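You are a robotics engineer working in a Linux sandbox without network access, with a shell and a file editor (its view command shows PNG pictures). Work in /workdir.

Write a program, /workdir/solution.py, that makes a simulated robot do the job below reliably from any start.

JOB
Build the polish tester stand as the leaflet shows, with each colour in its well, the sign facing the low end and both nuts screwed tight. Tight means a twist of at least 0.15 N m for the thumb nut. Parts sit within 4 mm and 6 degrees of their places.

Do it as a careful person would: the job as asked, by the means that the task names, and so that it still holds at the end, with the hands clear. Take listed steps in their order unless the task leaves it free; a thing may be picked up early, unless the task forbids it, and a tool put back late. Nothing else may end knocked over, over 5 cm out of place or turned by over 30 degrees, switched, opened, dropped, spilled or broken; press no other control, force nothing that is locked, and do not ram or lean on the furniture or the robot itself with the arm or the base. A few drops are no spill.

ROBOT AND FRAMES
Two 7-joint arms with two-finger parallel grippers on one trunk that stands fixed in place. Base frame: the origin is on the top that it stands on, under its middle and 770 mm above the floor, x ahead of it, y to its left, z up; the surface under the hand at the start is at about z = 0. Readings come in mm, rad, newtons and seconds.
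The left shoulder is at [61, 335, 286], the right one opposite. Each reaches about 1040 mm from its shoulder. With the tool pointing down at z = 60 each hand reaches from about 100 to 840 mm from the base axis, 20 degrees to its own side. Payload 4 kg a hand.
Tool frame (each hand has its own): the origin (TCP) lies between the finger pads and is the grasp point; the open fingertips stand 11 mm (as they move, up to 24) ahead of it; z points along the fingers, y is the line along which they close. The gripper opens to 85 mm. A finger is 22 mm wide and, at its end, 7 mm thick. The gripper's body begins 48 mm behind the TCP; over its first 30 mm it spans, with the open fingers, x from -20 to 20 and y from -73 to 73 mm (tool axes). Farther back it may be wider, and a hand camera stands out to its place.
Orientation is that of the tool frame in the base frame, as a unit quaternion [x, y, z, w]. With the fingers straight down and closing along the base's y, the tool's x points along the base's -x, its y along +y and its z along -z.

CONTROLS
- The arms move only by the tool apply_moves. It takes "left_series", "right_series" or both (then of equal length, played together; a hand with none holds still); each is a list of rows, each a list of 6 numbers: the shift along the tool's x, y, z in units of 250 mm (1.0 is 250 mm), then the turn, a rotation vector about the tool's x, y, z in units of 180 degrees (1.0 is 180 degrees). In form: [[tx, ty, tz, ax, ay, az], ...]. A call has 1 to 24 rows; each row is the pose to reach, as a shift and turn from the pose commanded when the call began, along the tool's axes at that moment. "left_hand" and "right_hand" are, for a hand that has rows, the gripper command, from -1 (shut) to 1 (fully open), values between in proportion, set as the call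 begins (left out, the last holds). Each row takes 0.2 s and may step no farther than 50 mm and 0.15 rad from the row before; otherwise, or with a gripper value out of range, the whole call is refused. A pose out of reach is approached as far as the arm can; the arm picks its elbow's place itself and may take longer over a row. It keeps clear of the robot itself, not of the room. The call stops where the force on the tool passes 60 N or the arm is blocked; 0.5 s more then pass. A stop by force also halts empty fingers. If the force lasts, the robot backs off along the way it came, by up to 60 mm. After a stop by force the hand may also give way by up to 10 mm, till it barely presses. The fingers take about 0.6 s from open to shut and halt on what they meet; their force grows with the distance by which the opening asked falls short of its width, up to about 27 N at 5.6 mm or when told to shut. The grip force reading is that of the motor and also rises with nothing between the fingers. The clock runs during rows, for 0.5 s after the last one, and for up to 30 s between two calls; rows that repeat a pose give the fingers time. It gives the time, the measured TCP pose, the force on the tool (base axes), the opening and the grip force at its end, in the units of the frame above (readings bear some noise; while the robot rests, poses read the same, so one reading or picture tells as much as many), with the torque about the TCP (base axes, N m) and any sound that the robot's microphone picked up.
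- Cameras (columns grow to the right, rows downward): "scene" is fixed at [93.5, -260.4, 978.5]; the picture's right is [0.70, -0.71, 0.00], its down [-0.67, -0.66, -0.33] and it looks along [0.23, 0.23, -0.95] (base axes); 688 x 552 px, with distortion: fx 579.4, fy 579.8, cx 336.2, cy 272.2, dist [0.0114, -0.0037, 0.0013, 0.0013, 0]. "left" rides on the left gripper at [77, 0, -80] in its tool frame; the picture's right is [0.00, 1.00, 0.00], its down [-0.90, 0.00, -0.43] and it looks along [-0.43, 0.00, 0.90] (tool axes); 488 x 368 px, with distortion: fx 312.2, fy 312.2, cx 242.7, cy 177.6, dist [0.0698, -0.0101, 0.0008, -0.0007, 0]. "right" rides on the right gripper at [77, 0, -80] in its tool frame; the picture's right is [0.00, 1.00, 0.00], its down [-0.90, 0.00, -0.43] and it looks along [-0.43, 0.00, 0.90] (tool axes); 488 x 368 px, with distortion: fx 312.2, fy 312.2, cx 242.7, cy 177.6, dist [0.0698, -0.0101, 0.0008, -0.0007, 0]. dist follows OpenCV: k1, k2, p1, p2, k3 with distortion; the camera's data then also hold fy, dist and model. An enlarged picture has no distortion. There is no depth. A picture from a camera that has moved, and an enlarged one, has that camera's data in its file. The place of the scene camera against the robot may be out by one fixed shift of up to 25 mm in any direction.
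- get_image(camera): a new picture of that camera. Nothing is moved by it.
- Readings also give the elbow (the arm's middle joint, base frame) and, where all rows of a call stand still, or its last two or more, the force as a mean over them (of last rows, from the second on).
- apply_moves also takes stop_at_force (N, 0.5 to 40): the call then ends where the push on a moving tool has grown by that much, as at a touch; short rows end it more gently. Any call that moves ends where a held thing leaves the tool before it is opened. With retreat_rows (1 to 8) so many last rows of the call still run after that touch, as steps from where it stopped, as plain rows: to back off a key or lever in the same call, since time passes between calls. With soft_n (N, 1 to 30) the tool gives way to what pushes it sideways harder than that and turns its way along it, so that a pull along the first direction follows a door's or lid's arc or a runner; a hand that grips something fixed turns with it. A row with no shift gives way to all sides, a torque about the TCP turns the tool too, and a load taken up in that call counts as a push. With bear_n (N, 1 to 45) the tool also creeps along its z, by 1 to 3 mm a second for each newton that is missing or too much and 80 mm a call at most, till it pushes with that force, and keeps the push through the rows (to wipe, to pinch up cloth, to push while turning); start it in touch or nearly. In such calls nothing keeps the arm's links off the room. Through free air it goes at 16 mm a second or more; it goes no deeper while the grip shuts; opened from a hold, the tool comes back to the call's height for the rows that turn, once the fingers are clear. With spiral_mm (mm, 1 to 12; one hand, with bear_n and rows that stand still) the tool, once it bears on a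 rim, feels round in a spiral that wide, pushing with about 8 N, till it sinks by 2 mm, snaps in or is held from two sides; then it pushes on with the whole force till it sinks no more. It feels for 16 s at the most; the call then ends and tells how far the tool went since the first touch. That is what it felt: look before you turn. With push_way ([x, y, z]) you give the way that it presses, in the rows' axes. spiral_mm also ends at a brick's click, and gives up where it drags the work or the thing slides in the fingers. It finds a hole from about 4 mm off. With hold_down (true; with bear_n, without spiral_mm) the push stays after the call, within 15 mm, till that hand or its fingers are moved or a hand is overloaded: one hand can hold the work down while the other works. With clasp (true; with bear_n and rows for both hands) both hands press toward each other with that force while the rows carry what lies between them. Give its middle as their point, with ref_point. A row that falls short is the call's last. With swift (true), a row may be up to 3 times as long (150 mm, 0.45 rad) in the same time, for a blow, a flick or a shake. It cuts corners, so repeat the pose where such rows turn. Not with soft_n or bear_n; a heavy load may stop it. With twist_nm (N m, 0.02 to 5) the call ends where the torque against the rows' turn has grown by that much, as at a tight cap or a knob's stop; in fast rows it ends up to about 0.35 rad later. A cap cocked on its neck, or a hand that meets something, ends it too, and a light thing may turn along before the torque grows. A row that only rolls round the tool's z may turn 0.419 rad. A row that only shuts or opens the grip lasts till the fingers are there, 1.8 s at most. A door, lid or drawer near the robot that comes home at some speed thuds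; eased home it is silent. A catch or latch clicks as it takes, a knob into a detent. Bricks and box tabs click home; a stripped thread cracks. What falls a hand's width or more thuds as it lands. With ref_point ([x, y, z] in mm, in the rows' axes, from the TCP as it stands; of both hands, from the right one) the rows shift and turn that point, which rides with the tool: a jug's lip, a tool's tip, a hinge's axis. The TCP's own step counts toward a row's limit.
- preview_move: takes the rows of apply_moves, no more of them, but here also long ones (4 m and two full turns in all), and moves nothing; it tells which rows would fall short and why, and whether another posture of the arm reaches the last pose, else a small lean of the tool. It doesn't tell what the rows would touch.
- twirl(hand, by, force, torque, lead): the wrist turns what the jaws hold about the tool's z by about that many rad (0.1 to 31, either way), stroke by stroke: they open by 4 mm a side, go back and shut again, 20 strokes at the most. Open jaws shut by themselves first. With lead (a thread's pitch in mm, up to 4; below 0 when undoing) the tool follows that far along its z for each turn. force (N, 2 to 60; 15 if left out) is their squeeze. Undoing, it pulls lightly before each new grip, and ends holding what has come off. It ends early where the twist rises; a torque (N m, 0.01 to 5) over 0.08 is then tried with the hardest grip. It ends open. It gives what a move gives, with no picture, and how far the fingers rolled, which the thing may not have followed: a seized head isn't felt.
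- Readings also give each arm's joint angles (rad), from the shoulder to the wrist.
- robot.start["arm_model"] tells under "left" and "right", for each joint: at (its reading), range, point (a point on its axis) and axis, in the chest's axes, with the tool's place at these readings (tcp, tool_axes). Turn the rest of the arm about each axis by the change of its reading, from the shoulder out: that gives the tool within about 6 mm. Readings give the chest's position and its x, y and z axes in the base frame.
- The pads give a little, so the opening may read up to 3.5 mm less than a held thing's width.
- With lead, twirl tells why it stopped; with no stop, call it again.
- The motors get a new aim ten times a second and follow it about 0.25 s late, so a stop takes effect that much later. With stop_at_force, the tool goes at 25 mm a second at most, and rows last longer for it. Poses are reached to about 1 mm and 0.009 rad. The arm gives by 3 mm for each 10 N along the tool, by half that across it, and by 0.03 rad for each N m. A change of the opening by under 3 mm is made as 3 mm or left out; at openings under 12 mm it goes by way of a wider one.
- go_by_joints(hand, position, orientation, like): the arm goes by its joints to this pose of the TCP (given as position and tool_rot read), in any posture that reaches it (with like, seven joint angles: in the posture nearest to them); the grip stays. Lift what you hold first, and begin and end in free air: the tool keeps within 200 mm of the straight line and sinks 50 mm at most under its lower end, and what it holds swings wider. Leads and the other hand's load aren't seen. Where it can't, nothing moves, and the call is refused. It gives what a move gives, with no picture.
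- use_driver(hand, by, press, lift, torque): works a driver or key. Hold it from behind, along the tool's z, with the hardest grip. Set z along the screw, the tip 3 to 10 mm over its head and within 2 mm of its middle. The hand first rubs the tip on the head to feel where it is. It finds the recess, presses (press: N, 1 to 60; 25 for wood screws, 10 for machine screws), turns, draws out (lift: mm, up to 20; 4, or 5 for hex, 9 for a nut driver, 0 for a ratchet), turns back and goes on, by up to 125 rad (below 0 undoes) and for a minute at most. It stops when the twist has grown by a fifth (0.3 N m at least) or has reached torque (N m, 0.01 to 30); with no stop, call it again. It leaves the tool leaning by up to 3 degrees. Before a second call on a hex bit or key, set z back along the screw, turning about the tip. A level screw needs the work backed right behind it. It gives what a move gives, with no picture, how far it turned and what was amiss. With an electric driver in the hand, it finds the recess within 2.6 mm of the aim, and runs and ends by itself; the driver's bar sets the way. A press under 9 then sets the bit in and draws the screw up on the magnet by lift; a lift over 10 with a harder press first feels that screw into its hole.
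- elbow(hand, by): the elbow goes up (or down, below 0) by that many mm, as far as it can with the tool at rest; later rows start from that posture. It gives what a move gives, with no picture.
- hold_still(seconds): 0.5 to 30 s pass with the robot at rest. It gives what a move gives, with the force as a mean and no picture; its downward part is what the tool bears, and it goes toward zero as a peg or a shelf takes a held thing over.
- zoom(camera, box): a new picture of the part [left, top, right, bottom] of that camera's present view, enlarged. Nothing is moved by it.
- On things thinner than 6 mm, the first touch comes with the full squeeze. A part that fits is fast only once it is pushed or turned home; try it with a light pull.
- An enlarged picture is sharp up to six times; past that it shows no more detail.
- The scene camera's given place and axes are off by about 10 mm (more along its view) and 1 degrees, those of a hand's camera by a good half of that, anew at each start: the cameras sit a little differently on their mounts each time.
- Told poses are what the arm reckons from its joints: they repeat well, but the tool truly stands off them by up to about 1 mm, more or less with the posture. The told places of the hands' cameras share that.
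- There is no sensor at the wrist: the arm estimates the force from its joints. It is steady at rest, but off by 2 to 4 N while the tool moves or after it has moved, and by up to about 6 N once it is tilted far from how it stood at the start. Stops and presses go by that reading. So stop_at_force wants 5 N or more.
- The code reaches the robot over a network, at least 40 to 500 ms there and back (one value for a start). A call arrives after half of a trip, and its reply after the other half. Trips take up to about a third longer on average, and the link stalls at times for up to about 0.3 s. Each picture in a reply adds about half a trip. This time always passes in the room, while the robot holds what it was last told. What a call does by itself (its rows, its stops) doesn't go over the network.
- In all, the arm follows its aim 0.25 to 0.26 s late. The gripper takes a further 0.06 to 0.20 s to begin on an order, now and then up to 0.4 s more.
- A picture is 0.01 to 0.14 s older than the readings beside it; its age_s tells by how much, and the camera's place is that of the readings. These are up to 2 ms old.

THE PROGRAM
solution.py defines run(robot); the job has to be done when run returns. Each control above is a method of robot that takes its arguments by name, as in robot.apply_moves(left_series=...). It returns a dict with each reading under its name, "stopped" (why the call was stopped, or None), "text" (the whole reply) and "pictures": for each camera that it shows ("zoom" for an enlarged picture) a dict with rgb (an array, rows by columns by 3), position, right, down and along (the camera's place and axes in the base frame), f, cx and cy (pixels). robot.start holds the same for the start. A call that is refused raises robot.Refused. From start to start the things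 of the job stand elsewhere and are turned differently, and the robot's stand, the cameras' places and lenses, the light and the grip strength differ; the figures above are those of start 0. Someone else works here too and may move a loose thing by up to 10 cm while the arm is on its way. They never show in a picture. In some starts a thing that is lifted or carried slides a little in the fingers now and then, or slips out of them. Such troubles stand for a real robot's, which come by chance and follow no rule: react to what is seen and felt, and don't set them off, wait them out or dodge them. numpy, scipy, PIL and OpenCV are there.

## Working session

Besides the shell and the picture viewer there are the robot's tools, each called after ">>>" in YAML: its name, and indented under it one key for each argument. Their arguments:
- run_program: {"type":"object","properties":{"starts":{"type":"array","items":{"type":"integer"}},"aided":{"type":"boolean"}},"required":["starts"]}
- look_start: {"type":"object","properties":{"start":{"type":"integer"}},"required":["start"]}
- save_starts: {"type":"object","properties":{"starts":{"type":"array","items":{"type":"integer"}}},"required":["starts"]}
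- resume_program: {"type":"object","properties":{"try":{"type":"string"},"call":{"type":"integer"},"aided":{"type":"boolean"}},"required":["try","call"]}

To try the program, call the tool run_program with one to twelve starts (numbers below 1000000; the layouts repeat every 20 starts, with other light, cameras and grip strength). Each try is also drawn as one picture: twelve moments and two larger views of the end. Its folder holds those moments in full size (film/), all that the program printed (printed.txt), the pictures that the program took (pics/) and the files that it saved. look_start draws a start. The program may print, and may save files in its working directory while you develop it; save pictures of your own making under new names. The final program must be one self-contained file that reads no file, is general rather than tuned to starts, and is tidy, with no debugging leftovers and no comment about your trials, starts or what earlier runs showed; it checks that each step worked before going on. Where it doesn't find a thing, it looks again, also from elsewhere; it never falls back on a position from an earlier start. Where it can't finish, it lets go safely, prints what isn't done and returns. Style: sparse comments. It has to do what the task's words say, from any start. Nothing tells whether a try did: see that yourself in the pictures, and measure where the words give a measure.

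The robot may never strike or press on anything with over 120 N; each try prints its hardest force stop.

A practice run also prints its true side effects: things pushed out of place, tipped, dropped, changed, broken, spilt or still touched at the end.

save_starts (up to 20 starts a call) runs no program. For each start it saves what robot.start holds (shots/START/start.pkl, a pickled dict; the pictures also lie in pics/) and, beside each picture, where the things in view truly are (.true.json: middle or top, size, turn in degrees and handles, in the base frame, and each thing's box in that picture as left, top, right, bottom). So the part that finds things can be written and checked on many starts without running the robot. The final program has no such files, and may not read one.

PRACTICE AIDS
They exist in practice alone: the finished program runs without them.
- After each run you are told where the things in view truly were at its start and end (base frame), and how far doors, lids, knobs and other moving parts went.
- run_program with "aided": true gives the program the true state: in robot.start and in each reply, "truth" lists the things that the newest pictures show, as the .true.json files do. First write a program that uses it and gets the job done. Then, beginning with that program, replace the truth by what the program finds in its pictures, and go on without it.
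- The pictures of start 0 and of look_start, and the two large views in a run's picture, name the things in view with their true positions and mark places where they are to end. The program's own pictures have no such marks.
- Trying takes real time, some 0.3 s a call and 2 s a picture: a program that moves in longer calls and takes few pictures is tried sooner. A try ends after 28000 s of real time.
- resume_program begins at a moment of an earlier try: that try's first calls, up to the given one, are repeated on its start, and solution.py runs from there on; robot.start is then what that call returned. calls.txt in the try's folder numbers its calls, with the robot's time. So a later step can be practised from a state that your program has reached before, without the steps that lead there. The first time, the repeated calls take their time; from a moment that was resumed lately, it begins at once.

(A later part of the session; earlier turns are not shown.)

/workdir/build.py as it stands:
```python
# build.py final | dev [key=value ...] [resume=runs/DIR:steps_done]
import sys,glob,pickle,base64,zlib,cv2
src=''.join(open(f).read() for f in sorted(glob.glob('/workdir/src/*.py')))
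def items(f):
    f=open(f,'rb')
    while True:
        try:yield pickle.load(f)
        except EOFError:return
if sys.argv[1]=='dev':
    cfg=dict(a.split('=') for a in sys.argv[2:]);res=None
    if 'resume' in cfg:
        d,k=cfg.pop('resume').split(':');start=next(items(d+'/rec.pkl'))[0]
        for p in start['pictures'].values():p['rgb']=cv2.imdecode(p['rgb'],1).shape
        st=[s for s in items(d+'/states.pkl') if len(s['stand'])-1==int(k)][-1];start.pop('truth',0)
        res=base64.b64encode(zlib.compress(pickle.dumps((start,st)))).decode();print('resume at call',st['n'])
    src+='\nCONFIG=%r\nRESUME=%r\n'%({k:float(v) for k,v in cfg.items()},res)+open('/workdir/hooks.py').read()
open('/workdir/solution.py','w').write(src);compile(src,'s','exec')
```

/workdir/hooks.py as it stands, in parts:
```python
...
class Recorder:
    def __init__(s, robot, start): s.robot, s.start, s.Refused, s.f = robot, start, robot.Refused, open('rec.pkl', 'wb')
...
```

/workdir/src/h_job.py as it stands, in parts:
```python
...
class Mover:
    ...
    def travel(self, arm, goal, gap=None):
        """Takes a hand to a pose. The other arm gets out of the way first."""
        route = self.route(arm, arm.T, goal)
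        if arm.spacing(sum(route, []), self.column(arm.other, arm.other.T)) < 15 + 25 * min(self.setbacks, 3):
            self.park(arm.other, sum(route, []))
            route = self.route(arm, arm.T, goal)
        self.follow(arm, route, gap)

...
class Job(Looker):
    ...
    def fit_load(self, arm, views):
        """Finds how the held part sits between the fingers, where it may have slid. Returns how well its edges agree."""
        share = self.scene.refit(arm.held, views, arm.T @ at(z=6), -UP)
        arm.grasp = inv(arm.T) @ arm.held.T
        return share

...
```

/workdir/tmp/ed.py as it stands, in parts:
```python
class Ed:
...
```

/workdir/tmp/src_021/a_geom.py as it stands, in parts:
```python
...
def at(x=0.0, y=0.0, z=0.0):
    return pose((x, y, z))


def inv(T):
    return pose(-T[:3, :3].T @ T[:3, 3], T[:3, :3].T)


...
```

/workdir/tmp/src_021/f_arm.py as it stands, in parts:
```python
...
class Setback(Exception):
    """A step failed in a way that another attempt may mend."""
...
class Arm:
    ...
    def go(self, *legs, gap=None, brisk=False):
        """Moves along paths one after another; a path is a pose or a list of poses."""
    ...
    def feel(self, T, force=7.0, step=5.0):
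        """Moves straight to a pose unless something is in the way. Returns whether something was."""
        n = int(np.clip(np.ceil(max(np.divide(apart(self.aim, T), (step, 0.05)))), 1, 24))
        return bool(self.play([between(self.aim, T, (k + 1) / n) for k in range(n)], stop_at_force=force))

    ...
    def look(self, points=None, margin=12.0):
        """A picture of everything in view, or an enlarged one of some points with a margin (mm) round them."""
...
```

```bash
cd /workdir && cat src/f_arm.py src/g_plan.py
```

```text
# ---------------------------------------------------------------- the arms

class Setback(Exception):
    """A step failed in a way that another attempt may mend."""


class Slip(Setback):
    def __init__(self, part):
        super().__init__("it slipped out of the fingers")
        self.part = part


@lru_cache
def hand_balls(gap, shut):
    """Balls (x, y, z, radius) that cover the hand: its fingers open to gap, reaching as far as they do at width shut."""
    g, tip, own = gap / 2, fingertip(shut), fingertip(gap)
    joint, knuckle = np.array([g + 25.5, own - 51]), np.array([np.interp(gap, [0, 40, 85], [55, 61, 62]), np.interp(gap, [0, 85], [-63, -87])])
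    finger = [(x, g + 3.5, tip - 3.5 - d, 3.5) for x in (-7.5, 0, 7.5) for d in (0, 7, 15, 24, 33)]
    finger += [(x, g + 10, own - d, 5) for x in (-4, 4) for d in (14, 22, 30, 37)]
    finger += [(x, g + y, own - d, 6.5) for x in (-8, 8) for y, d in ((9, 44), (17, 45))]
    finger += [(x, *p, 8) for x in (-7, 7) for p in np.linspace(joint, knuckle, 4)]
    finger += [(x, *p, 6) for x in (-14, 14) for p in np.linspace((g + 8, own - 46), (13, -72), 3)]
    body = [(0, y, -68, 20) for y in (-16, 0, 16)] + [(0, y, -92, 25) for y in (-22, 22)] + [(-46, y, z, 19) for y in (-6, 6) for z in (-88, -104)]
    body += [(77, 0, -84, 21), (55, 0, -95, 12), (0, 0, -120, 42), (55, -25, -170, 32), (55, 25, -170, 32)]
    body += [(0, 0, z, 48) for z in (-160, -200, -240, -280, -315)]
    return np.array(finger + [(x, -y, z, r) for x, y, z, r in finger] + body, float)


def paced(poses, step, swing):
    """Rows along a path, none longer than step (mm) or swing (rad), easing in and out."""
    u = np.r_[0, np.cumsum([max(d / step, w / swing) for d, w in map(apart, poses, poses[1:])])]
    weights = np.r_[0.5, np.ones(int(np.ceil(u[-1] - 1))), 0.5] if u[-1] > 0.5 else np.ones(1)
    at_rows = np.interp(np.cumsum(weights) / weights.sum() * u[-1], u + 1e-9 * np.arange(len(u)), np.arange(len(u)))
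    return [between(poses[k], poses[k + 1], s - k) for s in at_rows for k in [min(int(s), len(u) - 2)]]


class Arm:
    def __init__(self, robot, hand):
        self.robot, self.hand, self.side = robot, hand, 1 if hand == "left" else -1
        model = robot.start["arm_model"][hand]
        P = np.array(model["point"], float)
        self.shoulder = np.r_[P[0, :2], P[1, 2]] + robot.start["chest position"]
        self.upper, self.fore, self.tool = (np.linalg.norm(b - a) for a, b in ((P[1], P[3]), (P[3], P[5]), (P[5], model["tcp"])))
        self.signs = np.array([-self.side, 1, self.side, 1, self.side, 1, self.side])
        self.other = self.held = self.grasp = self.leg = None
        self.watching, self.axis = False, None
        self.note(robot.start)
        picture = robot.start["pictures"][hand]
        self.camera = inv(self.T) @ camera_pose(picture)
        self.lens = picture["f"], np.array([picture["cx"], picture["cy"]]), np.array(picture["rgb"].shape[1::-1])
        self.mount, self.wood = np.eye(4), None

    def note(self, reply):
        read = lambda name: np.array(reply[self.hand + "_" + name], float)
        self.T = pose(read("position"), Rotation.from_quat(read("tool_rot")).as_matrix())
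        self.joints, self.gap = read("joint angles") * self.signs, float(read("finger_gap"))
        self.force, self.torque, self.elbow = read("ft_force"), read("torque"), read("elbow")
        self.aim = self.T
        self.carry_along()
        return reply

    def carry_along(self):
        if self.held:
            self.held.T = self.T @ self.grasp

    # ---- kinematics, with the elbow up

    def solve(self, T):
        """Joint angles for a pose or a stack of them, and how far (rad) they are from the nearest limit."""
        w = T[..., :3, 3] - self.tool * T[..., :3, 2] - self.shoulder
        a1, r = np.arctan2(w[..., 1], w[..., 0]), np.hypot(w[..., 0], w[..., 1])
        a4 = np.arccos(np.clip((r ** 2 + w[..., 2] ** 2 - self.upper ** 2 - self.fore ** 2) / (2 * self.upper * self.fore), -1, 1))
        a2 = np.arctan2(r, w[..., 2]) - np.arctan2(self.fore * np.sin(a4), self.upper + self.fore * np.cos(a4))
        c, s, C, S = np.cos(a1), np.sin(a1), np.cos(a2 + a4), np.sin(a2 + a4)
        forearm = np.stack([c * C, s * C, -S, -s, c, 0 * c, c * S, s * S, C], -1).reshape(*a1.shape, 3, 3)
        R = forearm @ T[..., :3, :3]
        a5, a6, a7 = np.arctan2(R[..., 1, 2], R[..., 0, 2]), np.arccos(np.clip(R[..., 2, 2], -1, 1)), np.arctan2(-R[..., 2, 1], R[..., 2, 0])
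        slack = np.min([2.1 - abs(a1), 2.1 - abs(a2), 2.49 - a4, a4 - 0.3, 2.4 - abs(a5),
                        2.0 - a6, a6 - 0.25, 2.92 - abs(a7), r / 500 - 0.28], 0)
        return np.stack([a1, a2, 0 * a1, a4, a5, a6, a7], -1), slack

    def forward(self, a):
        return (at(*self.shoulder) @ rz(a[0]) @ ry(a[1]) @ at(z=self.upper) @ ry(a[3]) @ at(z=self.fore)
                @ rz(a[4]) @ ry(a[5]) @ rz(a[6] + np.pi) @ at(z=self.tool))

    def limb(self, poses):
        """Points along the forearm and the upper arm, from the wrist up, for a stack of poses."""
        a = self.solve(poses)[0]
        elbow = self.shoulder + self.upper * np.c_[np.cos(a[:, 0]) * np.sin(a[:, 1]), np.sin(a[:, 0]) * np.sin(a[:, 1]), np.cos(a[:, 1])]
        wrist = poses[:, :3, 3] - self.tool * poses[:, :3, 2]
        return np.concatenate([np.linspace(wrist, elbow, 6, axis=1), np.linspace(elbow, self.shoulder + 0 * elbow, 6, axis=1)[:, 1:4]], 1)

    def links(self, T=None):
        """The post, the upper arm, the forearm and the hand as bodies, where they are or at a pose."""
        T, elbow = (self.T, self.elbow) if T is None else (T, self.limb(T[None])[0, 5])
        ends = (self.shoulder, elbow), (elbow, place(T, (0, 0, -self.tool)))
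        limbs = [Body(LINK, pose(a, turn(swing_to(UP, unit(b - a))))) for a, b in ends]
        return [Body(SHOULDER_POST, at(*self.shoulder[:2])), *limbs, Body(HAND, T)]

    def balls(self, poses):
        """Centres and radii of balls that cover the arm, the hand and its load at some poses."""
        poses, B = np.array(poses), np.array([(0, 0, -25, 65), (15, 0, -100, 90), (20, 0, -175, 75), (0, 0, -245, 55)], float)
        if self.held:
            B = np.r_[B, [[*place(self.grasp, self.held.shape.middle), self.held.shape.radius]]]
        P = np.concatenate([carry(poses, B[:, :3]), self.limb(poses)], 1)
        return P.reshape(-1, 3), np.tile(np.r_[B[:, 3], np.full(9, 55)], len(poses))

    def spacing(self, poses, others=None):
        """How far the arm, at any of these poses, keeps from the other one, where that is or at any of those."""
        (P, r), (Q, s) = self.balls(poses), self.other.balls([self.other.T] if others is None else others)
        return (np.linalg.norm(P[:, None] - Q, axis=-1) - r[:, None] - s).min()

    def lowest(self, T):
        """The height of the lowest point of the hand and what it holds, at a pose or a stack of them."""
        B = hand_balls(60.0, 0.0)
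        if self.held:
            B = np.r_[B, np.pad(carry(self.grasp, self.held.shape.edges[::3, 0]), ((0, 0), (0, 1)))]
        return (T[..., 2, :3] @ B[:, :3].T - B[:, 3]).min(-1) + T[..., 2, 3]

    def sweep(self, A, B):
        """A path between two poses on which every joint turns evenly and the height changes evenly."""
        a, b = self.solve(A)[0], self.solve(B)[0]
        if A is self.T or abs(a[6]) > 2.6:
            a[6] = self.joints[6] + wrap(a[6] - self.joints[6])
        s = np.linspace(0, 1, 4 + int(max(4 * np.abs(b - a).max(), apart(A, B)[0] / 45)))
        path = [self.forward(a + (b - a) * t) for t in s]
        for T, t in zip(path, s):
            T[2, 3] = max(T[2, 3] - 40, A[2, 3] * (1 - t) + B[2, 3] * t)
        return [A, *path[1:-1], B]

    # ---- moving

    def play(self, rows, gap=None, **options):
        """Runs through poses. Rows count from the robot's last aim, which is kept track of. Returns why it stopped early, if it did."""
        for k in range(0, len(rows), 24):
            steps, last = [inv(self.aim) @ T for T in rows[k:k + 24]], rows[k:k + 24][-1]
            call = {self.hand + "_series": [np.r_[D[:3, 3] / 250, turn_of(D) / np.pi].tolist() for D in steps]}
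            if gap is not None and k == 0:
                call[self.hand + "_hand"] = float(np.clip(gap / 42.6 - 1, -1, 1))
            reply = self.note(self.robot.apply_moves(**call, **options))
            if self.held and (self.gap < self.leg.width - 5 or "left the tool" in (reply["stopped"] or "")):
                part, self.held = self.held, None
                part.forget()
                self.grip(max(self.gap, opening(self.leg.width)))
                raise Slip(part)
            distance, angle = apart(self.T, last)
            if reply["stopped"] or distance > 7 or angle > 0.06:
                return reply["stopped"] or "it fell short"
            if "out of reach" not in reply["text"]:
                self.aim = last
        return None

    def go(self, *legs, gap=None, brisk=False):
        """Moves along paths one after another; a path is a pose or a list of poses."""
        pace, rows = (70, 0.25) if brisk and not self.held else (44, 0.135), [self.aim]
        for leg in legs:
            path = [rows[-1], *(leg if isinstance(leg, list) else [leg])]
            if len(rows) == 1 or np.dot(apart(path[0], path[-1]), (1, 100)) > 0.5:
                rows += paced(path, *pace)
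        why = self.play(rows[1:] + rows[-1:], gap, **({"swift": True} if pace[0] > 50 else {}))
        if why:
            reached = np.argmin([np.dot(apart(self.T, row), (1, 200)) for row in rows])
            self.play(paced([self.aim, *rows[max(reached - 2, 0):max(reached, 1)][::-1]], 44, 0.135))
            raise Setback(f"the {self.hand} arm stopped: {why}")
        self.aim = between(self.aim, self.T, 0.3)

    def feel(self, T, force=7.0, step=5.0):
        """Moves straight to a pose unless something is in the way. Returns whether something was."""
        n = int(np.clip(np.ceil(max(np.divide(apart(self.aim, T), (step, 0.05)))), 1, 24))
        return bool(self.play([between(self.aim, T, (k + 1) / n) for k in range(n)], stop_at_force=force))

    def grip(self, gap):
        self.play([self.aim], gap)

    def wiggle(self, sweeps):
        """Bears lightly on what the load has met and slides it to and fro by each of the sweeps, till it sinks. Tells if it did."""
        height, down = self.T[2, 3], at(z=-2.5) @ self.aim
        for sweep in sweeps:
            self.play([at(*sweep * k / 3) @ down for k in (0, 1, 2, 3, 3, 2, 1, 0, -1, -2, -3, -3, -2, -1, 0, 1, 0)])
            if self.T[2, 3] < height - 1.4:
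                return True
        return False

    def roll(self, T, gap):
        """Opens the fingers, then rolls the tool about its axis to a pose."""
        angle = turn_of(inv(self.aim) @ T)[2]
        rows = [self.aim @ rz(a) for a in np.r_[0, 0, np.linspace(0, angle, 2 + int(abs(angle) / 0.41))]]
        if self.play(rows + paced([rows[-1], T], 10, 0.1), gap):
            raise Setback("the fingers met something")

    def tighten(self, torque):
        """Gives what is between the fingers a short turn. Tells if it resisted with this torque."""
        return "torque asked" in (self.note(self.robot.twirl(hand=self.hand, by=0.8, force=25, torque=torque))["stopped"] or "")

    @property
    def sag(self):
        """How much lower the elbow is than it could be."""
        return self.shoulder[2] + self.upper * np.cos(self.solve(self.T)[0][1]) - self.elbow[2]

    @property
    def is_cramped(self):
        return self.sag > 45 or abs(self.joints[2]) > 1.0

    def straighten(self):
        """Brings the arm back to its plain posture with the elbow up. The tool ends where it is."""
        if self.sag > 45:
            self.note(self.robot.elbow(hand=self.hand, by=round(self.sag)))
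        if abs(self.joints[2]) > 0.6:
            with suppress(self.robot.Refused):
                self.note(self.robot.go_by_joints(hand=self.hand, position=self.T[:3, 3].tolist(), like=(self.solve(self.T)[0] * self.signs).tolist(),
                                                  orientation=Rotation.from_matrix(self.T[:3, :3]).as_quat().tolist()))

    # ---- looking

    def look(self, points=None, margin=12.0):
        """A picture of everything in view, or an enlarged one of some points with a margin (mm) round them."""
        f, centre, size = self.lens
        lo, hi = np.zeros(2), size.astype(float)
        if points is not None:
            Q = carry(inv(self.T @ self.camera @ self.mount), points)
            uv, pad = f * Q[:, :2] / np.maximum(Q[:, 2:], 20) + centre, f * margin / np.maximum(Q[:, 2:], 20)
            a, b = np.clip((uv - pad).min(0), 0, size), np.clip((uv + pad).max(0), 0, size)
            half = size / 2 * np.clip(((b - a) / size).max(), 0.2, 1)
            middle = np.clip((a + b) / 2, half, size - half)
            lo, hi = middle - half, middle + half
        picture = self.robot.zoom(camera=self.hand, box=[int(round(v)) for v in (*lo, *hi)])["pictures"]["zoom"]
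        self.T = camera_pose(picture) @ inv(self.camera)
        self.carry_along()
        fingers = [Body(finger_shape(round(arm.gap)), arm.T) for arm in (self, self.other)]
        view = View(picture, self.mount, fingers + self.links()[:2] + self.other.links())
        view.arm, view.wood = self, wood_tone(view, tone(WOOD) if self.wood is None else self.wood, self.wood is not None)
        if self.wood is None:
            self.wood = view.wood
        return view


# ---------------------------------------------------------------- choosing grips

BACK = 40.0          # the hand comes and goes along its fingers from this far
PLAY = 14.0          # the fingers open this much wider than what they take

# Where a part may be taken: a point between the pads, the closing axis, the width there,
# how far the fingertips may reach past the point (best first) and a price.
X, Y = np.eye(3)[:2]
HOLDS = {SIDE: [((0, POST_Y, 134), X, 10, [30, 23, 17], 0), ((0, 0, 54), X, 10, [8], 0.8),
                ((0, POST_Y, 90), Y, 24, [2, -2, -5], 1.5), ((0, POST_Y, 120), Y, 24, [2, -3.5], 2.0)],
         BRACE: [((x, 0, 22), Y, 8, [13], abs(x) / 80) for x in (0, -16, 16)] + [((x, 0, 17.5), UP, 35, [1.5, -3], 1) for x in (-25, 25)],
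         TRAY: [((x, 0, 7.5), Y, 44, [5, 2], abs(x) / 60) for x in (0, -22, 22)] + [((x, 0, 7.5), UP, 15, [0], 1) for x in (-22, 22)],
         SIGN: [((0, 0, 38), Y, 8, [14], 0), ((0, 0, 28), X, 80.4, [6, 3, -3], 1.5)],
         BOTTLE: [((0, 0, 58), Y, 18, [12, 5], 0), ((0, 0, 19), Y, 31, [10, 4], 0.7)],
         NUT: [((0, 0, 11), Y, 25.5, [4, 1, -2], 0)]}


def opening(width):
    return min(width + PLAY, 85.0)


@lru_cache
def grips_of(shape):
    """Tool poses in the part's frame, their widths and their prices."""
    grips = []
    for point, axis, width, depths, price in HOLDS[shape]:
        shut, wide = hand_balls(width + 1.6, width), hand_balls(opening(width), width)
        pad = np.array([(x - 10.5, width / 2 - 0.7, fingertip(width) - z - 0.5) for x in range(22) for z in range(36)])
        for rank, depth in enumerate(depths):
            for y in (axis, -axis):
                for a in rad(np.arange(-180, 180, 15)):
                    z = turn(y * a) @ (Y if axis is UP else -UP)
                    G = pose(point + z * (depth - fingertip(width)), np.c_[np.cross(y, z), y, z])
                    free = all((shape.distance(carry(G @ at(z=-back), B[:, :3])) - B[:, 3]).min() > 0.3
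                               for B, back in ((shut, 0), (wide, 0), (wide, 15)))
                    contact = np.sum(shape.distance(carry(G, pad)) < 0)
                    if free and contact > 8 + shape.radius / 3:
                        camera_behind = shape is SIDE and G[1, 0] > 0.5
                        grips.append((G, width, price + 0.25 * rank + 0.3 * abs(a) + 0.6 * camera_behind + max(0, 5 - contact / 9)))
    return tuple(np.array(column) for column in zip(*grips))


def clearance(P, radii, bodies):
    """How far balls at points P (..., 3) keep from the table and from the bodies."""
    radii = np.broadcast_to(radii, P.shape[:-1]).ravel()
    P = P.reshape(-1, 3)
    least = min((P[:, 2] - radii).min(), 60.0)
    for body in bodies:
        near = np.linalg.norm(P - body.middle, axis=1) - radii < body.shape.radius + least
        if near.any():
            least = min(least, (body.shape.distance(carry(inv(body.T), P[near])) - radii[near]).min())
    return least


def room_for(arm, poses, gap, width, bodies):
    """How far the hand and the forearm keep from everything at these poses. The bulky parts must keep 3 mm more."""
    poses, B = np.array(poses), hand_balls(gap, width)
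    P = np.concatenate([carry(poses, B[:, :3]), arm.limb(poses)[:, :6]], 1)
    return clearance(P, np.r_[B[:, 3] + 3 * (B[:, 3] > 10), np.full(6, 55)], bodies)


def stations(T):
    """The poses that a hand passes as it takes a thing or leaves it."""
    return np.array([T, T @ at(z=-BACK), at(z=45) @ T, T @ at(z=-BACK / 2), at(z=20) @ T, at(z=90) @ T, at(z=50) @ T @ at(z=-BACK)])


def twins(shape, T):
    """Poses that look the same as T, as far as they offer other grips."""
    if shape not in ROUND:
        return [T] if shape in (SIDE, SIGN) else [T, T @ rz(np.pi)]
    if abs(T[2, 2]) > 0.95:
        return [T @ rz(a) for a in rad(np.arange(0, 180, 15))]
    return [T @ rz(np.arctan2(T[2, 1], T[2, 0]))]


class Leg:
    """One pick and place: the part is taken at start and left at end, which is its seat or a spot on the table."""

    def __init__(self, arm, G, width, start, end, final, price):
        self.arm, self.G, self.width, self.start, self.end, self.final, self.price = arm, G, width, start, end, final, price


def plan(arms, shape, source, goals, spots, bodies, whim, allowed=None):
    """The first leg of the cheapest way from source to one of the goals, which may lead over one or two of the spots. None if there is no way."""
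    G, widths, prices = grips_of(shape)
    groups = [twins(shape, source), [twin for T in goals for twin in twins(shape, T)]] + [twins(shape, T) for T in spots]
    owner = np.concatenate([[k] * len(group) for k, group in enumerate(groups)]).astype(int)
    placings = np.array([T for group in groups for T in group])
    tools = placings[None] @ G[:, None]
    B = hand_balls(40.0, 20.0)
    B = B[B[:, 3] > 10]
    lowest = (tools[..., 2, :3] @ B[:, :3].T - B[:, 3]).min(-1) + tools[..., 2, 3]
    tilt = np.arccos(np.clip(-tools[..., 2, 2], -1, 1))
    cost = []
    for arm in arms:
        slack = np.min([arm.solve(T)[1] for T in (tools, tools @ at(z=-BACK), at(z=45) @ tools)], 0)
        ease = tilt ** 2 + 0.6 * tilt + 0.06 / (np.abs(slack) + 0.04) + 0.8 * (arm.solve(at(z=170) @ tools)[1] < 0)
        cost.append(np.where((slack > 0) & (lowest > 3) & (tilt < 1.6), ease, np.inf))
    cost = np.array(cost)
    if allowed is not None:
        cost[:, :, owner == 1] += np.where(allowed(G), 0, np.inf)[:, None]
    price = prices + np.array([[0.15 * arm.watching] for arm in arms]) + whim(2, 1) + whim(2, len(G))
    checked = np.zeros(cost.shape, bool)
    for _ in range(900):
        total, stops = cheapest(cost, owner, price, len(groups))
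        if not np.isfinite(total):
            return None
        fresh = [s for s in stops if not checked[s]]
        if not fresh:
            (h, g, start), (_, _, end) = stops[:2]
            return Leg(arms[h], G[g], widths[g], placings[start], placings[end], owner[end] == 1, total)
        for h, g, k in fresh:
            room = room_for(arms[h], stations(tools[g, k]), opening(widths[g]), widths[g], bodies)
            cost[h, g, k] += 1.2 / room if room > 0.8 else np.inf
            checked[h, g, k] = True
    return None


def cheapest(cost, owner, price, count):
    """The cheapest chain of grips from group 0 to group 1 of the placings, as (price, [(hand, grip, placing), ...])."""
    flat, price = cost.reshape(-1, cost.shape[2]), price.ravel()
    reach, trail, best = np.r_[0, np.full(count - 1, np.inf)], [[] for _ in range(count)], (np.inf, [])
    for _ in range(3 if count > 2 else 1):
        taking = flat + reach[owner]
        taken = taking.argmin(1)
        leaving = (taking.min(1) + price)[:, None] + flat
        grip, value = leaving.argmin(0), leaving.min(0)
        reach, before, trail = np.full(count, np.inf), trail, [[] for _ in range(count)]
        for k in np.argsort(-value):
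            if np.isfinite(value[k]) and owner[k] > 0:
                hand, g = divmod(grip[k], cost.shape[1])
                reach[owner[k]] = value[k]
                trail[owner[k]] = before[owner[taken[grip[k]]]] + [(hand, g, taken[grip[k]]), (hand, g, k)]
        best = min(best, (reach[1], trail[1]), key=lambda way: way[0])
        reach[1] = np.inf
        reach += 2.0
    return best
```

```bash
cd /workdir && cat > tmp/e1.py <<'EOF'
exec(open('tmp/ed.py').read())
with Ed('src/g_plan.py') as r:
    r('''    def __init__(self, arm, G, width, start, end, final, price):
        self.arm, self.G, self.width, self.start, self.end, self.final, self.price = arm, G, width, start, end, final, price
''','''    def __init__(self, arm, G, width, start, end, final):
        self.arm, self.G, self.width, self.start, self.end, self.final = arm, G, width, start, end, final
        self.doubted = False

    def abandon(self):
        """The part is now to be put down on any free spot."""
        self.final, self.end = False, None
''')
    r("owner[end] == 1, total)","owner[end] == 1)")
with Ed('src/h_job.py') as r:
    r("        arm.leg.final, arm.leg.end = False, None\n","        arm.leg.abandon()\n")
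    r("        leg.final, leg.end = False, None\n","        leg.abandon()\n")
    r('''        self.travel(arm, at(z=25) @ T @ inv(arm.grasp))
        self.fit_load(arm, [arm.look(part.points)])
        arm.go(at(z=20) @ T @ inv(arm.grasp))
        arm.feel(at(z=-5) @ T @ inv(arm.grasp), 6.0, 1.5)
        if part.T[2, 3] - T[2, 3] > 17:
''','''        self.travel(arm, at(z=45) @ T @ inv(arm.grasp))
        self.fit_load(arm, [arm.look(part.points)])
        if not arm.feel(at(z=15) @ T @ inv(arm.grasp), 7.0):
            arm.feel(at(z=-8) @ T @ inv(arm.grasp), 6.0, 1.5)
        if part.T[2, 3] - T[2, 3] > 17 + 7 * min(self.setbacks, 3):
''')
    r('''        if share < 0.3:
            raise Setback("it doesn't look as expected between the fingers")
''','''        if share < 0.3:
            if arm.leg.doubted:
                arm.leg.abandon()
            arm.leg.doubted = True
            raise Setback("it doesn't look as expected between the fingers")
''')
EOF
python3 tmp/e1.py; grep -n "price\b" hooks.py tmp/fake.py replay.py | head; cat hooks.py
```

```text
hooks.py:66:spy(Job, 'choose', None, lambda c, l, j, p, f: log('plan', p.name, l.arm.hand, 'w%d' % l.width, six(l.G), 'tilts', np.degrees(np.arccos(np.clip(-np.array([(l.start @ l.G)[2, 2], (l.end @ l.G)[2, 2]]), -1, 1))).round(), l.final, r2(l.price)))


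# ================= dev hooks
import pickle, time, base64, zlib, traceback
np.set_printoptions(precision=1, suppress=True, linewidth=200)
class Stop(BaseException): pass
def pack(r):
    r = dict(r)
    if r.get('pictures'):
        r['pictures'] = {k: dict(p, rgb=cv2.imencode('.png', np.asarray(p['rgb'], np.uint8))[1]) for k, p in r['pictures'].items()}
    return r
def unpack(r):
    r = dict(r)
    if r.get('pictures'):
        r['pictures'] = {k: dict(p, rgb=cv2.imdecode(p['rgb'], 1)) for k, p in r['pictures'].items()}
    return r
class Dev: n = 0; t = 0; out = None; job = None; setbacks = 0; t0 = time.time(); text = ''
def log(*a):
    if Dev.out: print('[%d %.0fs]' % (Dev.n, Dev.t), *a, file=Dev.out, flush=True)
class Recorder:
    def __init__(s, robot, start): s.robot, s.start, s.Refused, s.f = robot, start, robot.Refused, open('rec.pkl', 'wb')
    def __getattr__(s, name):
        def call(**k):
            if time.time() - Dev.t0 > CONFIG.get('minutes', 70) * 60: raise Stop('time')
            t0 = time.time(); r = getattr(s.robot, name)(**k); r['real'] = time.time() - t0; Dev.n += 1; Dev.t = r.get('t', Dev.t)
            pickle.dump((Dev.n, name, k, pack(r)), s.f); s.f.flush()
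            extra = [l for l in r['text'].split('\n') if l and not l.startswith(('left_', 'right_', 't:', 'chest'))]
            extra = [l for l in extra if 'joints allow' not in l]; Dev.text = ' / '.join(extra)[:300]
            if name == 'twirl': log(r['stopped'], [r[k['hand'] + x] for x in ('_position', '_finger_gap', '_ft_force', '_torque')], r[k['hand'] + '_joint angles'][-1], [t['centre'] for t in r.get('truth', []) if 'nut' in t['name']])
            if name not in ('zoom', 'apply_moves') or any('sound' in l or 'heard' in l or 'reach' in l or 'left the' in l for l in extra): log(name, ' / '.join(extra)[:400])
            return r
        return call
def bodies_of(sc): return [sc.base, sc.leaflet, *sc.boards, *sc.parts]
def state_of(job):
    sc = job.scene; B = bodies_of(sc)
    return dict(n=Dev.n, bare=sc.bare, B=[(b.T, b.last) for b in B], stand=[B.index(b) for b in sc.stand], racks=[(r.shape is RACKS[SIDE], r.T) for r in sc.racks],
                arms=[{k: getattr(a, k) for k in ('T', 'aim', 'elbow', 'joints', 'gap', 'mount', 'wood', 'watching', 'axis', 'camera', 'force', 'torque')} for a in job.arms])
def restore(job, st):
    sc = job.scene; B = bodies_of(sc); Dev.n = st['n']; sc.bare = st.get('bare', np.zeros((127, 67), np.float32))
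    for b, v in zip(B, st['B']): b.T, b.last = v[:2]
    sc.stand = [B[k] for k in st['stand']]; sc.racks = [Body(RACKS[SIDE if k else BRACE], T) for k, T in st['racks']]
    for a, v in zip(job.arms, st['arms']): a.__dict__.update(v)
def six(T): return '(%.1f %.1f %.1f | %.1f %.1f %.1f)' % (*T[:3, 3], *np.degrees(turn_of(T)))
def spy(cls, name, before=None, after=None):
    f = getattr(cls, name)
    def g(*a, **k):
        c = before(*a, **k) if before else None
        r = f(*a, **k)
        if after: after(c, r, *a, **k)
        return r
    setattr(cls, name, g)
def r2(v): return v if v is None else '%.2f' % v
def off_seat(p): return six(inv(nearest_twin(p.shape, Dev.job.scene.seat(p), p.T)) @ p.T) if p.T is not None else None
def advancing(j, p):
    if p is not getattr(Dev, 'part', None): log('=====', p.name)
    Dev.part = p
spy(Job, 'advance', advancing)
def checkpoint(c, r, j, *a):
    if Dev.out:
        with open('states.pkl', 'ab') as f: pickle.dump(state_of(j), f)
    log('checkpoint', len(j.scene.stand) - 1)
    if len(j.scene.stand) - 1 >= CONFIG.get('steps', 99): raise Stop('steps')
spy(Job, 'confirm', None, checkpoint); spy(Looker, 'survey', None, checkpoint)
spy(Looker, 'calibrate', None, lambda c, r, j, w, cl: log('calibrate', r, *[six(a.mount) for a in j.arms], six(j.scene.base.T), r2(agreement(cl, j.scene.base)[0])))
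spy(Scene, 'find_all', None, lambda c, r, s, v: log('found', *['%s %s' % (b.name[:4], None if b.T is None else '%s/%.1f' % (b.middle.round().astype(int), b.T[2, 2])) for b in [s.leaflet, *s.boards, *s.parts]]))
spy(Job, 'choose', None, lambda c, l, j, p, f: log('plan', p.name, l.arm.hand, 'w%d' % l.width, six(l.G), 'tilts', np.degrees(np.arccos(np.clip(-np.array([(l.start @ l.G)[2, 2], (l.end @ l.G)[2, 2]]), -1, 1))).round(), l.final, r2(l.price)))
spy(Scene, 'study', lambda s, p, v: p.T, lambda c, r, s, p, v: log('study', r2(r), six(inv(c) @ p.T), p.middle, r2(p.T[2, 2])))
spy(Job, 'fit_load', lambda j, a, v: a.grasp, lambda c, r, j, a, v: log('load', r2(r), six(a.leg.G @ a.grasp)))
spy(Scene, 'fit_stand', lambda s, *a: s.base.T, lambda c, r, s, *a: log('stand', r2(r), six(inv(c) @ s.base.T), *['%s%s' % (b.name[0], (inv(s.base.T @ b.slot) @ b.T)[:2, 3]) for b in s.stand[1:] if b.shape in (SIDE, TRAY)]))
def felt(c, r, a, T, *k):
    p = a.held
    log('feel', r, 'to go %.1f' % apart(a.T, T)[0], 'F', a.force - c, off_seat(p) if p and a.leg.final else '', 'q3 %.2f' % a.joints[2])
spy(Arm, 'feel', lambda a, *k: a.force, felt)
spy(Arm, 'wiggle', lambda a, f: (a.T, Dev.n), lambda c, r, a, f: log('wiggle', r, Dev.n - c[1], (a.T[:3, 3] - c[0][:3, 3]) @ Dev.job.scene.base.T[:3, :3], a.force))
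def refitted(c, r, s, p, v, f, w):
    if not any(a.held is p for a in Dev.job.arms): log('refit', p.name, r2(r), off_seat(p), [r2(agreement([w], p, s.known(p, s.leaflet))[0]) for w in v], [r2(presence(w, p, s.known(p, s.leaflet))) for w in v])
spy(Scene, 'refit', None, refitted)
spy(Scene, 'verify', None, lambda c, r, s, p, v: r or log('VERIFY FAILED', p.name))
spy(Scene, 'rediscover', lambda *a: time.process_time(), lambda c, r, s, p, *a: log('rediscover', p.name, None if p.T is None else (p.middle, six(p.T)), '%.0f s' % (time.process_time() - c)))
spy(Mover, 'park', None, lambda c, r, j, a, *k, **kk: log('park', a.hand, a.T[:3, 3], k[1:] and k[1]))
spy(Looker, 'inspect', lambda j: log('===== inspect'))
def played(c, r, a, rows, gap=None, **k):
    if 'twist_nm' in k: log('stroke', r, 'torque %.2f -> %.2f' % (c[0][2], a.torque[2]), 'rolled %.2f' % turn_of(inv(c[1]) @ a.T)[2], a.force, 'gap %.1f' % a.gap)
    if k.get('stop_at_force') == 12: log('lead-in', r, a.force)
spy(Arm, 'play', lambda a, *k, **kk: (a.torque, a.T), played)
spy(Scene, 'line_up', lambda s, v: v.T, lambda c, r, s, v: log('line_up', r, r2(s.stand_agreement([v], 15)), (place(v.T @ inv(c), s.base.middle) - s.base.middle) @ v.T[:3, :3], [r2(agreement([v], b, s.known())[0]) for b in s.stand[:4]]))
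spy(Job, 'aim', None, lambda c, r, j, a: log('   part vs seat', off_seat(a.held)))
spy(Arm, 'grip', None, lambda c, r, a, g: log('grip %.0f -> %.1f' % (g, a.gap)))
spy(Body, 'forget', lambda b: log('forget', b.name))
spy(Scene, 'locate', None, lambda c, r, s, b, *a: b.last is not None and log('locate', b.name, None if b.T is None else (b.middle, r2(b.T[2, 2]))))
def setback(j):
    Dev.setbacks += 1; log('SETBACK', traceback.format_exc().strip().split('\n')[-1])
    if Dev.setbacks >= CONFIG.get('setbacks', 99): raise Stop('setbacks')
spy(Mover, 'withdraw', setback)
def made(c, r, j, robot):
    Dev.job = j; Dev.dropped = set(); Dev.rng = np.random.default_rng(int(abs(robot.start['left_position'][0]) * 10))
    if Dev.state: restore(j, Dev.state); j.survey = lambda: None
spy(Mover, '__init__', None, made)
plain_follow = Mover.follow
def dropping(j, arm, route, gap):
    p = arm.held
    if p and p not in Dev.dropped:
        Dev.dropped.add(p)
        if Dev.rng.random() < CONFIG.get('drop', 0):
            path = [T for leg in route for T in leg]; k = Dev.rng.integers(1, len(path))
            arm.go(path[:k + 1]); log('DROP', p.name, p.middle)
            arm.held = None; arm.go(path[k:k + 3], gap=opening(arm.leg.width)); arm.held = p; arm.grip(0)
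    plain_follow(j, arm, route, gap)
Mover.follow = dropping
plain_run = run
def run(robot):
    start, Dev.state = robot.start, None
    if RESUME:
        start, Dev.state = pickle.loads(zlib.decompress(base64.b64decode(RESUME)))
        for p in start['pictures'].values(): p['rgb'] = np.zeros(p['rgb'], np.uint8)
    Dev.out = open('log.txt', 'w'); Dev.t0 = time.time(); rec = Recorder(robot, start)
    pickle.dump((pack(start), Dev.state), rec.f)
    try: plain_run(rec)
    except Stop as e: print('dev stop', e)
    except Exception: log(traceback.format_exc()); raise
    finally: log('END real %.0f s' % (time.time() - Dev.t0))
```

```bash
cd /workdir && sed -i 's/, l.final, r2(l.price)))/, l.final))/' hooks.py && (OMP_NUM_THREADS=1 python3 tmp/fake.py 0 1 2 3 4 5 6 7 8 9 > tmp/f0.txt 2>&1 & OMP_NUM_THREADS=1 python3 tmp/fake.py 10 11 12 13 14 15 16 17 18 19 > tmp/f1.txt 2>&1; wait); cat tmp/f0.txt tmp/f1.txt | cut -c1-200 | tail -60; python3 build.py dev steps=99 setbacks=20 minutes=170
```

```text
0 t=603 cpu=25 parks=22 z134 | z127 | blue:l w18 0/0* 1.5s | blue:l w18 30/60 0.1s | nut:l w25 45/45* 2.1s | nut:l w25 45/45* 1.3s {'nut hit': -6}
1 t=556 cpu=15 parks=18 z134 | z127 | nut:l w25 15/15* 0.8s | nut:r w25 15/15* 0.7s {'nut hit': -3}
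2 t=463 cpu=9 parks=13 z134 | z141 {}
3 t=540 cpu=16 parks=11 z134 | z127 | oran:l w31 0/0* 1.5s | oran:l w18 45/45 0.1s | nut:r w25 15/15* 0.8s | nut:r w25 15/15* 0.8s {'nut hit': -3}
4 t=582 cpu=16 parks=12 z134 | z127 | oran:l w18 15/15* 1.4s | oran:r w18 45/45 0.0s | nut:r w25 15/15* 0.7s | nut:r w25 15/15* 0.8s {'nut hit': -3}
5 t=531 cpu=11 parks=10 z134 | z127 | oran:r w18 21/30 0.1s | gree:l w18 0/0* 1.3s | gree:r w18 45/45 0.1s {}
6 t=621 cpu=20 parks=26 z134 | z127 | sign:r w80 8/8* 0.7s | sign:l w80 38/60 0.0s | nut:l w25 15/15* 0.8s | nut:r w25 15/15* 0.7s {'sign hit': -4, 'nut hit': -3}
7 t=480 cpu=9 parks=11 z134 | z127 {}
8 t=543 cpu=14 parks=27 z134 | z127 {}
9 t=558 cpu=16 parks=24 z134 | z127 | nut:l w25 15/15* 0.7s | nut:l w25 30/30* 0.8s {'side hit': -16, 'nut hit': -5}
10 t=473 cpu=11 parks=12 z134 | z127 {}
11 t=572 cpu=18 parks=21 z134 | z127 | nut:r w25 15/15* 1.0s | nut:r w25 15/15* 1.1s {'side hit': -35, 'nut hit': -3}
12 t=478 cpu=10 parks=14 z134 | z127 {}
13 t=547 cpu=16 parks=13 z134 | z127 | nut:r w25 45/45* 1.4s | nut:l w25 45/45* 1.1s {'nut hit': -6}
14 t=551 cpu=13 parks=15 z134 | z127 | nut:l w25 15/15* 0.6s | nut:r w25 15/15* 0.8s {'nut hit': -3}
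15 t=571 cpu=17 parks=22 z134 | z127 | nut:l w25 15/15* 1.2s | nut:r w25 15/15* 1.0s {'oran arms': 0, 'nut hit': -3}
16 t=489 cpu=9 parks=10 z134 | z127 | red :l w18 11/60 0.2s {}
17 t=599 cpu=18 parks=15 z134 | z141 | oran:l w18 0/0* 1.5s | oran:l w18 45/45 0.1s | nut:l w25 45/45* 1.2s | nut:l w25 30/60* 0.5s {'nut hit': -6}
18 t=580 cpu=16 parks=13 z134 | z127 | gree:r w18 15/75* 0.8s | nut:r w25 15/15* 0.7s | nut:r w25 15/15* 0.7s {'side hit': -8, 'nut hit': -3}
19 t=572 cpu=25 parks=15 z134 | z127 | purp:r w31 0/0* 3.4s | purp:r w18 45/45* 2.2s | nut:r w25 15/15* 0.7s {'nut hit': -3}
```

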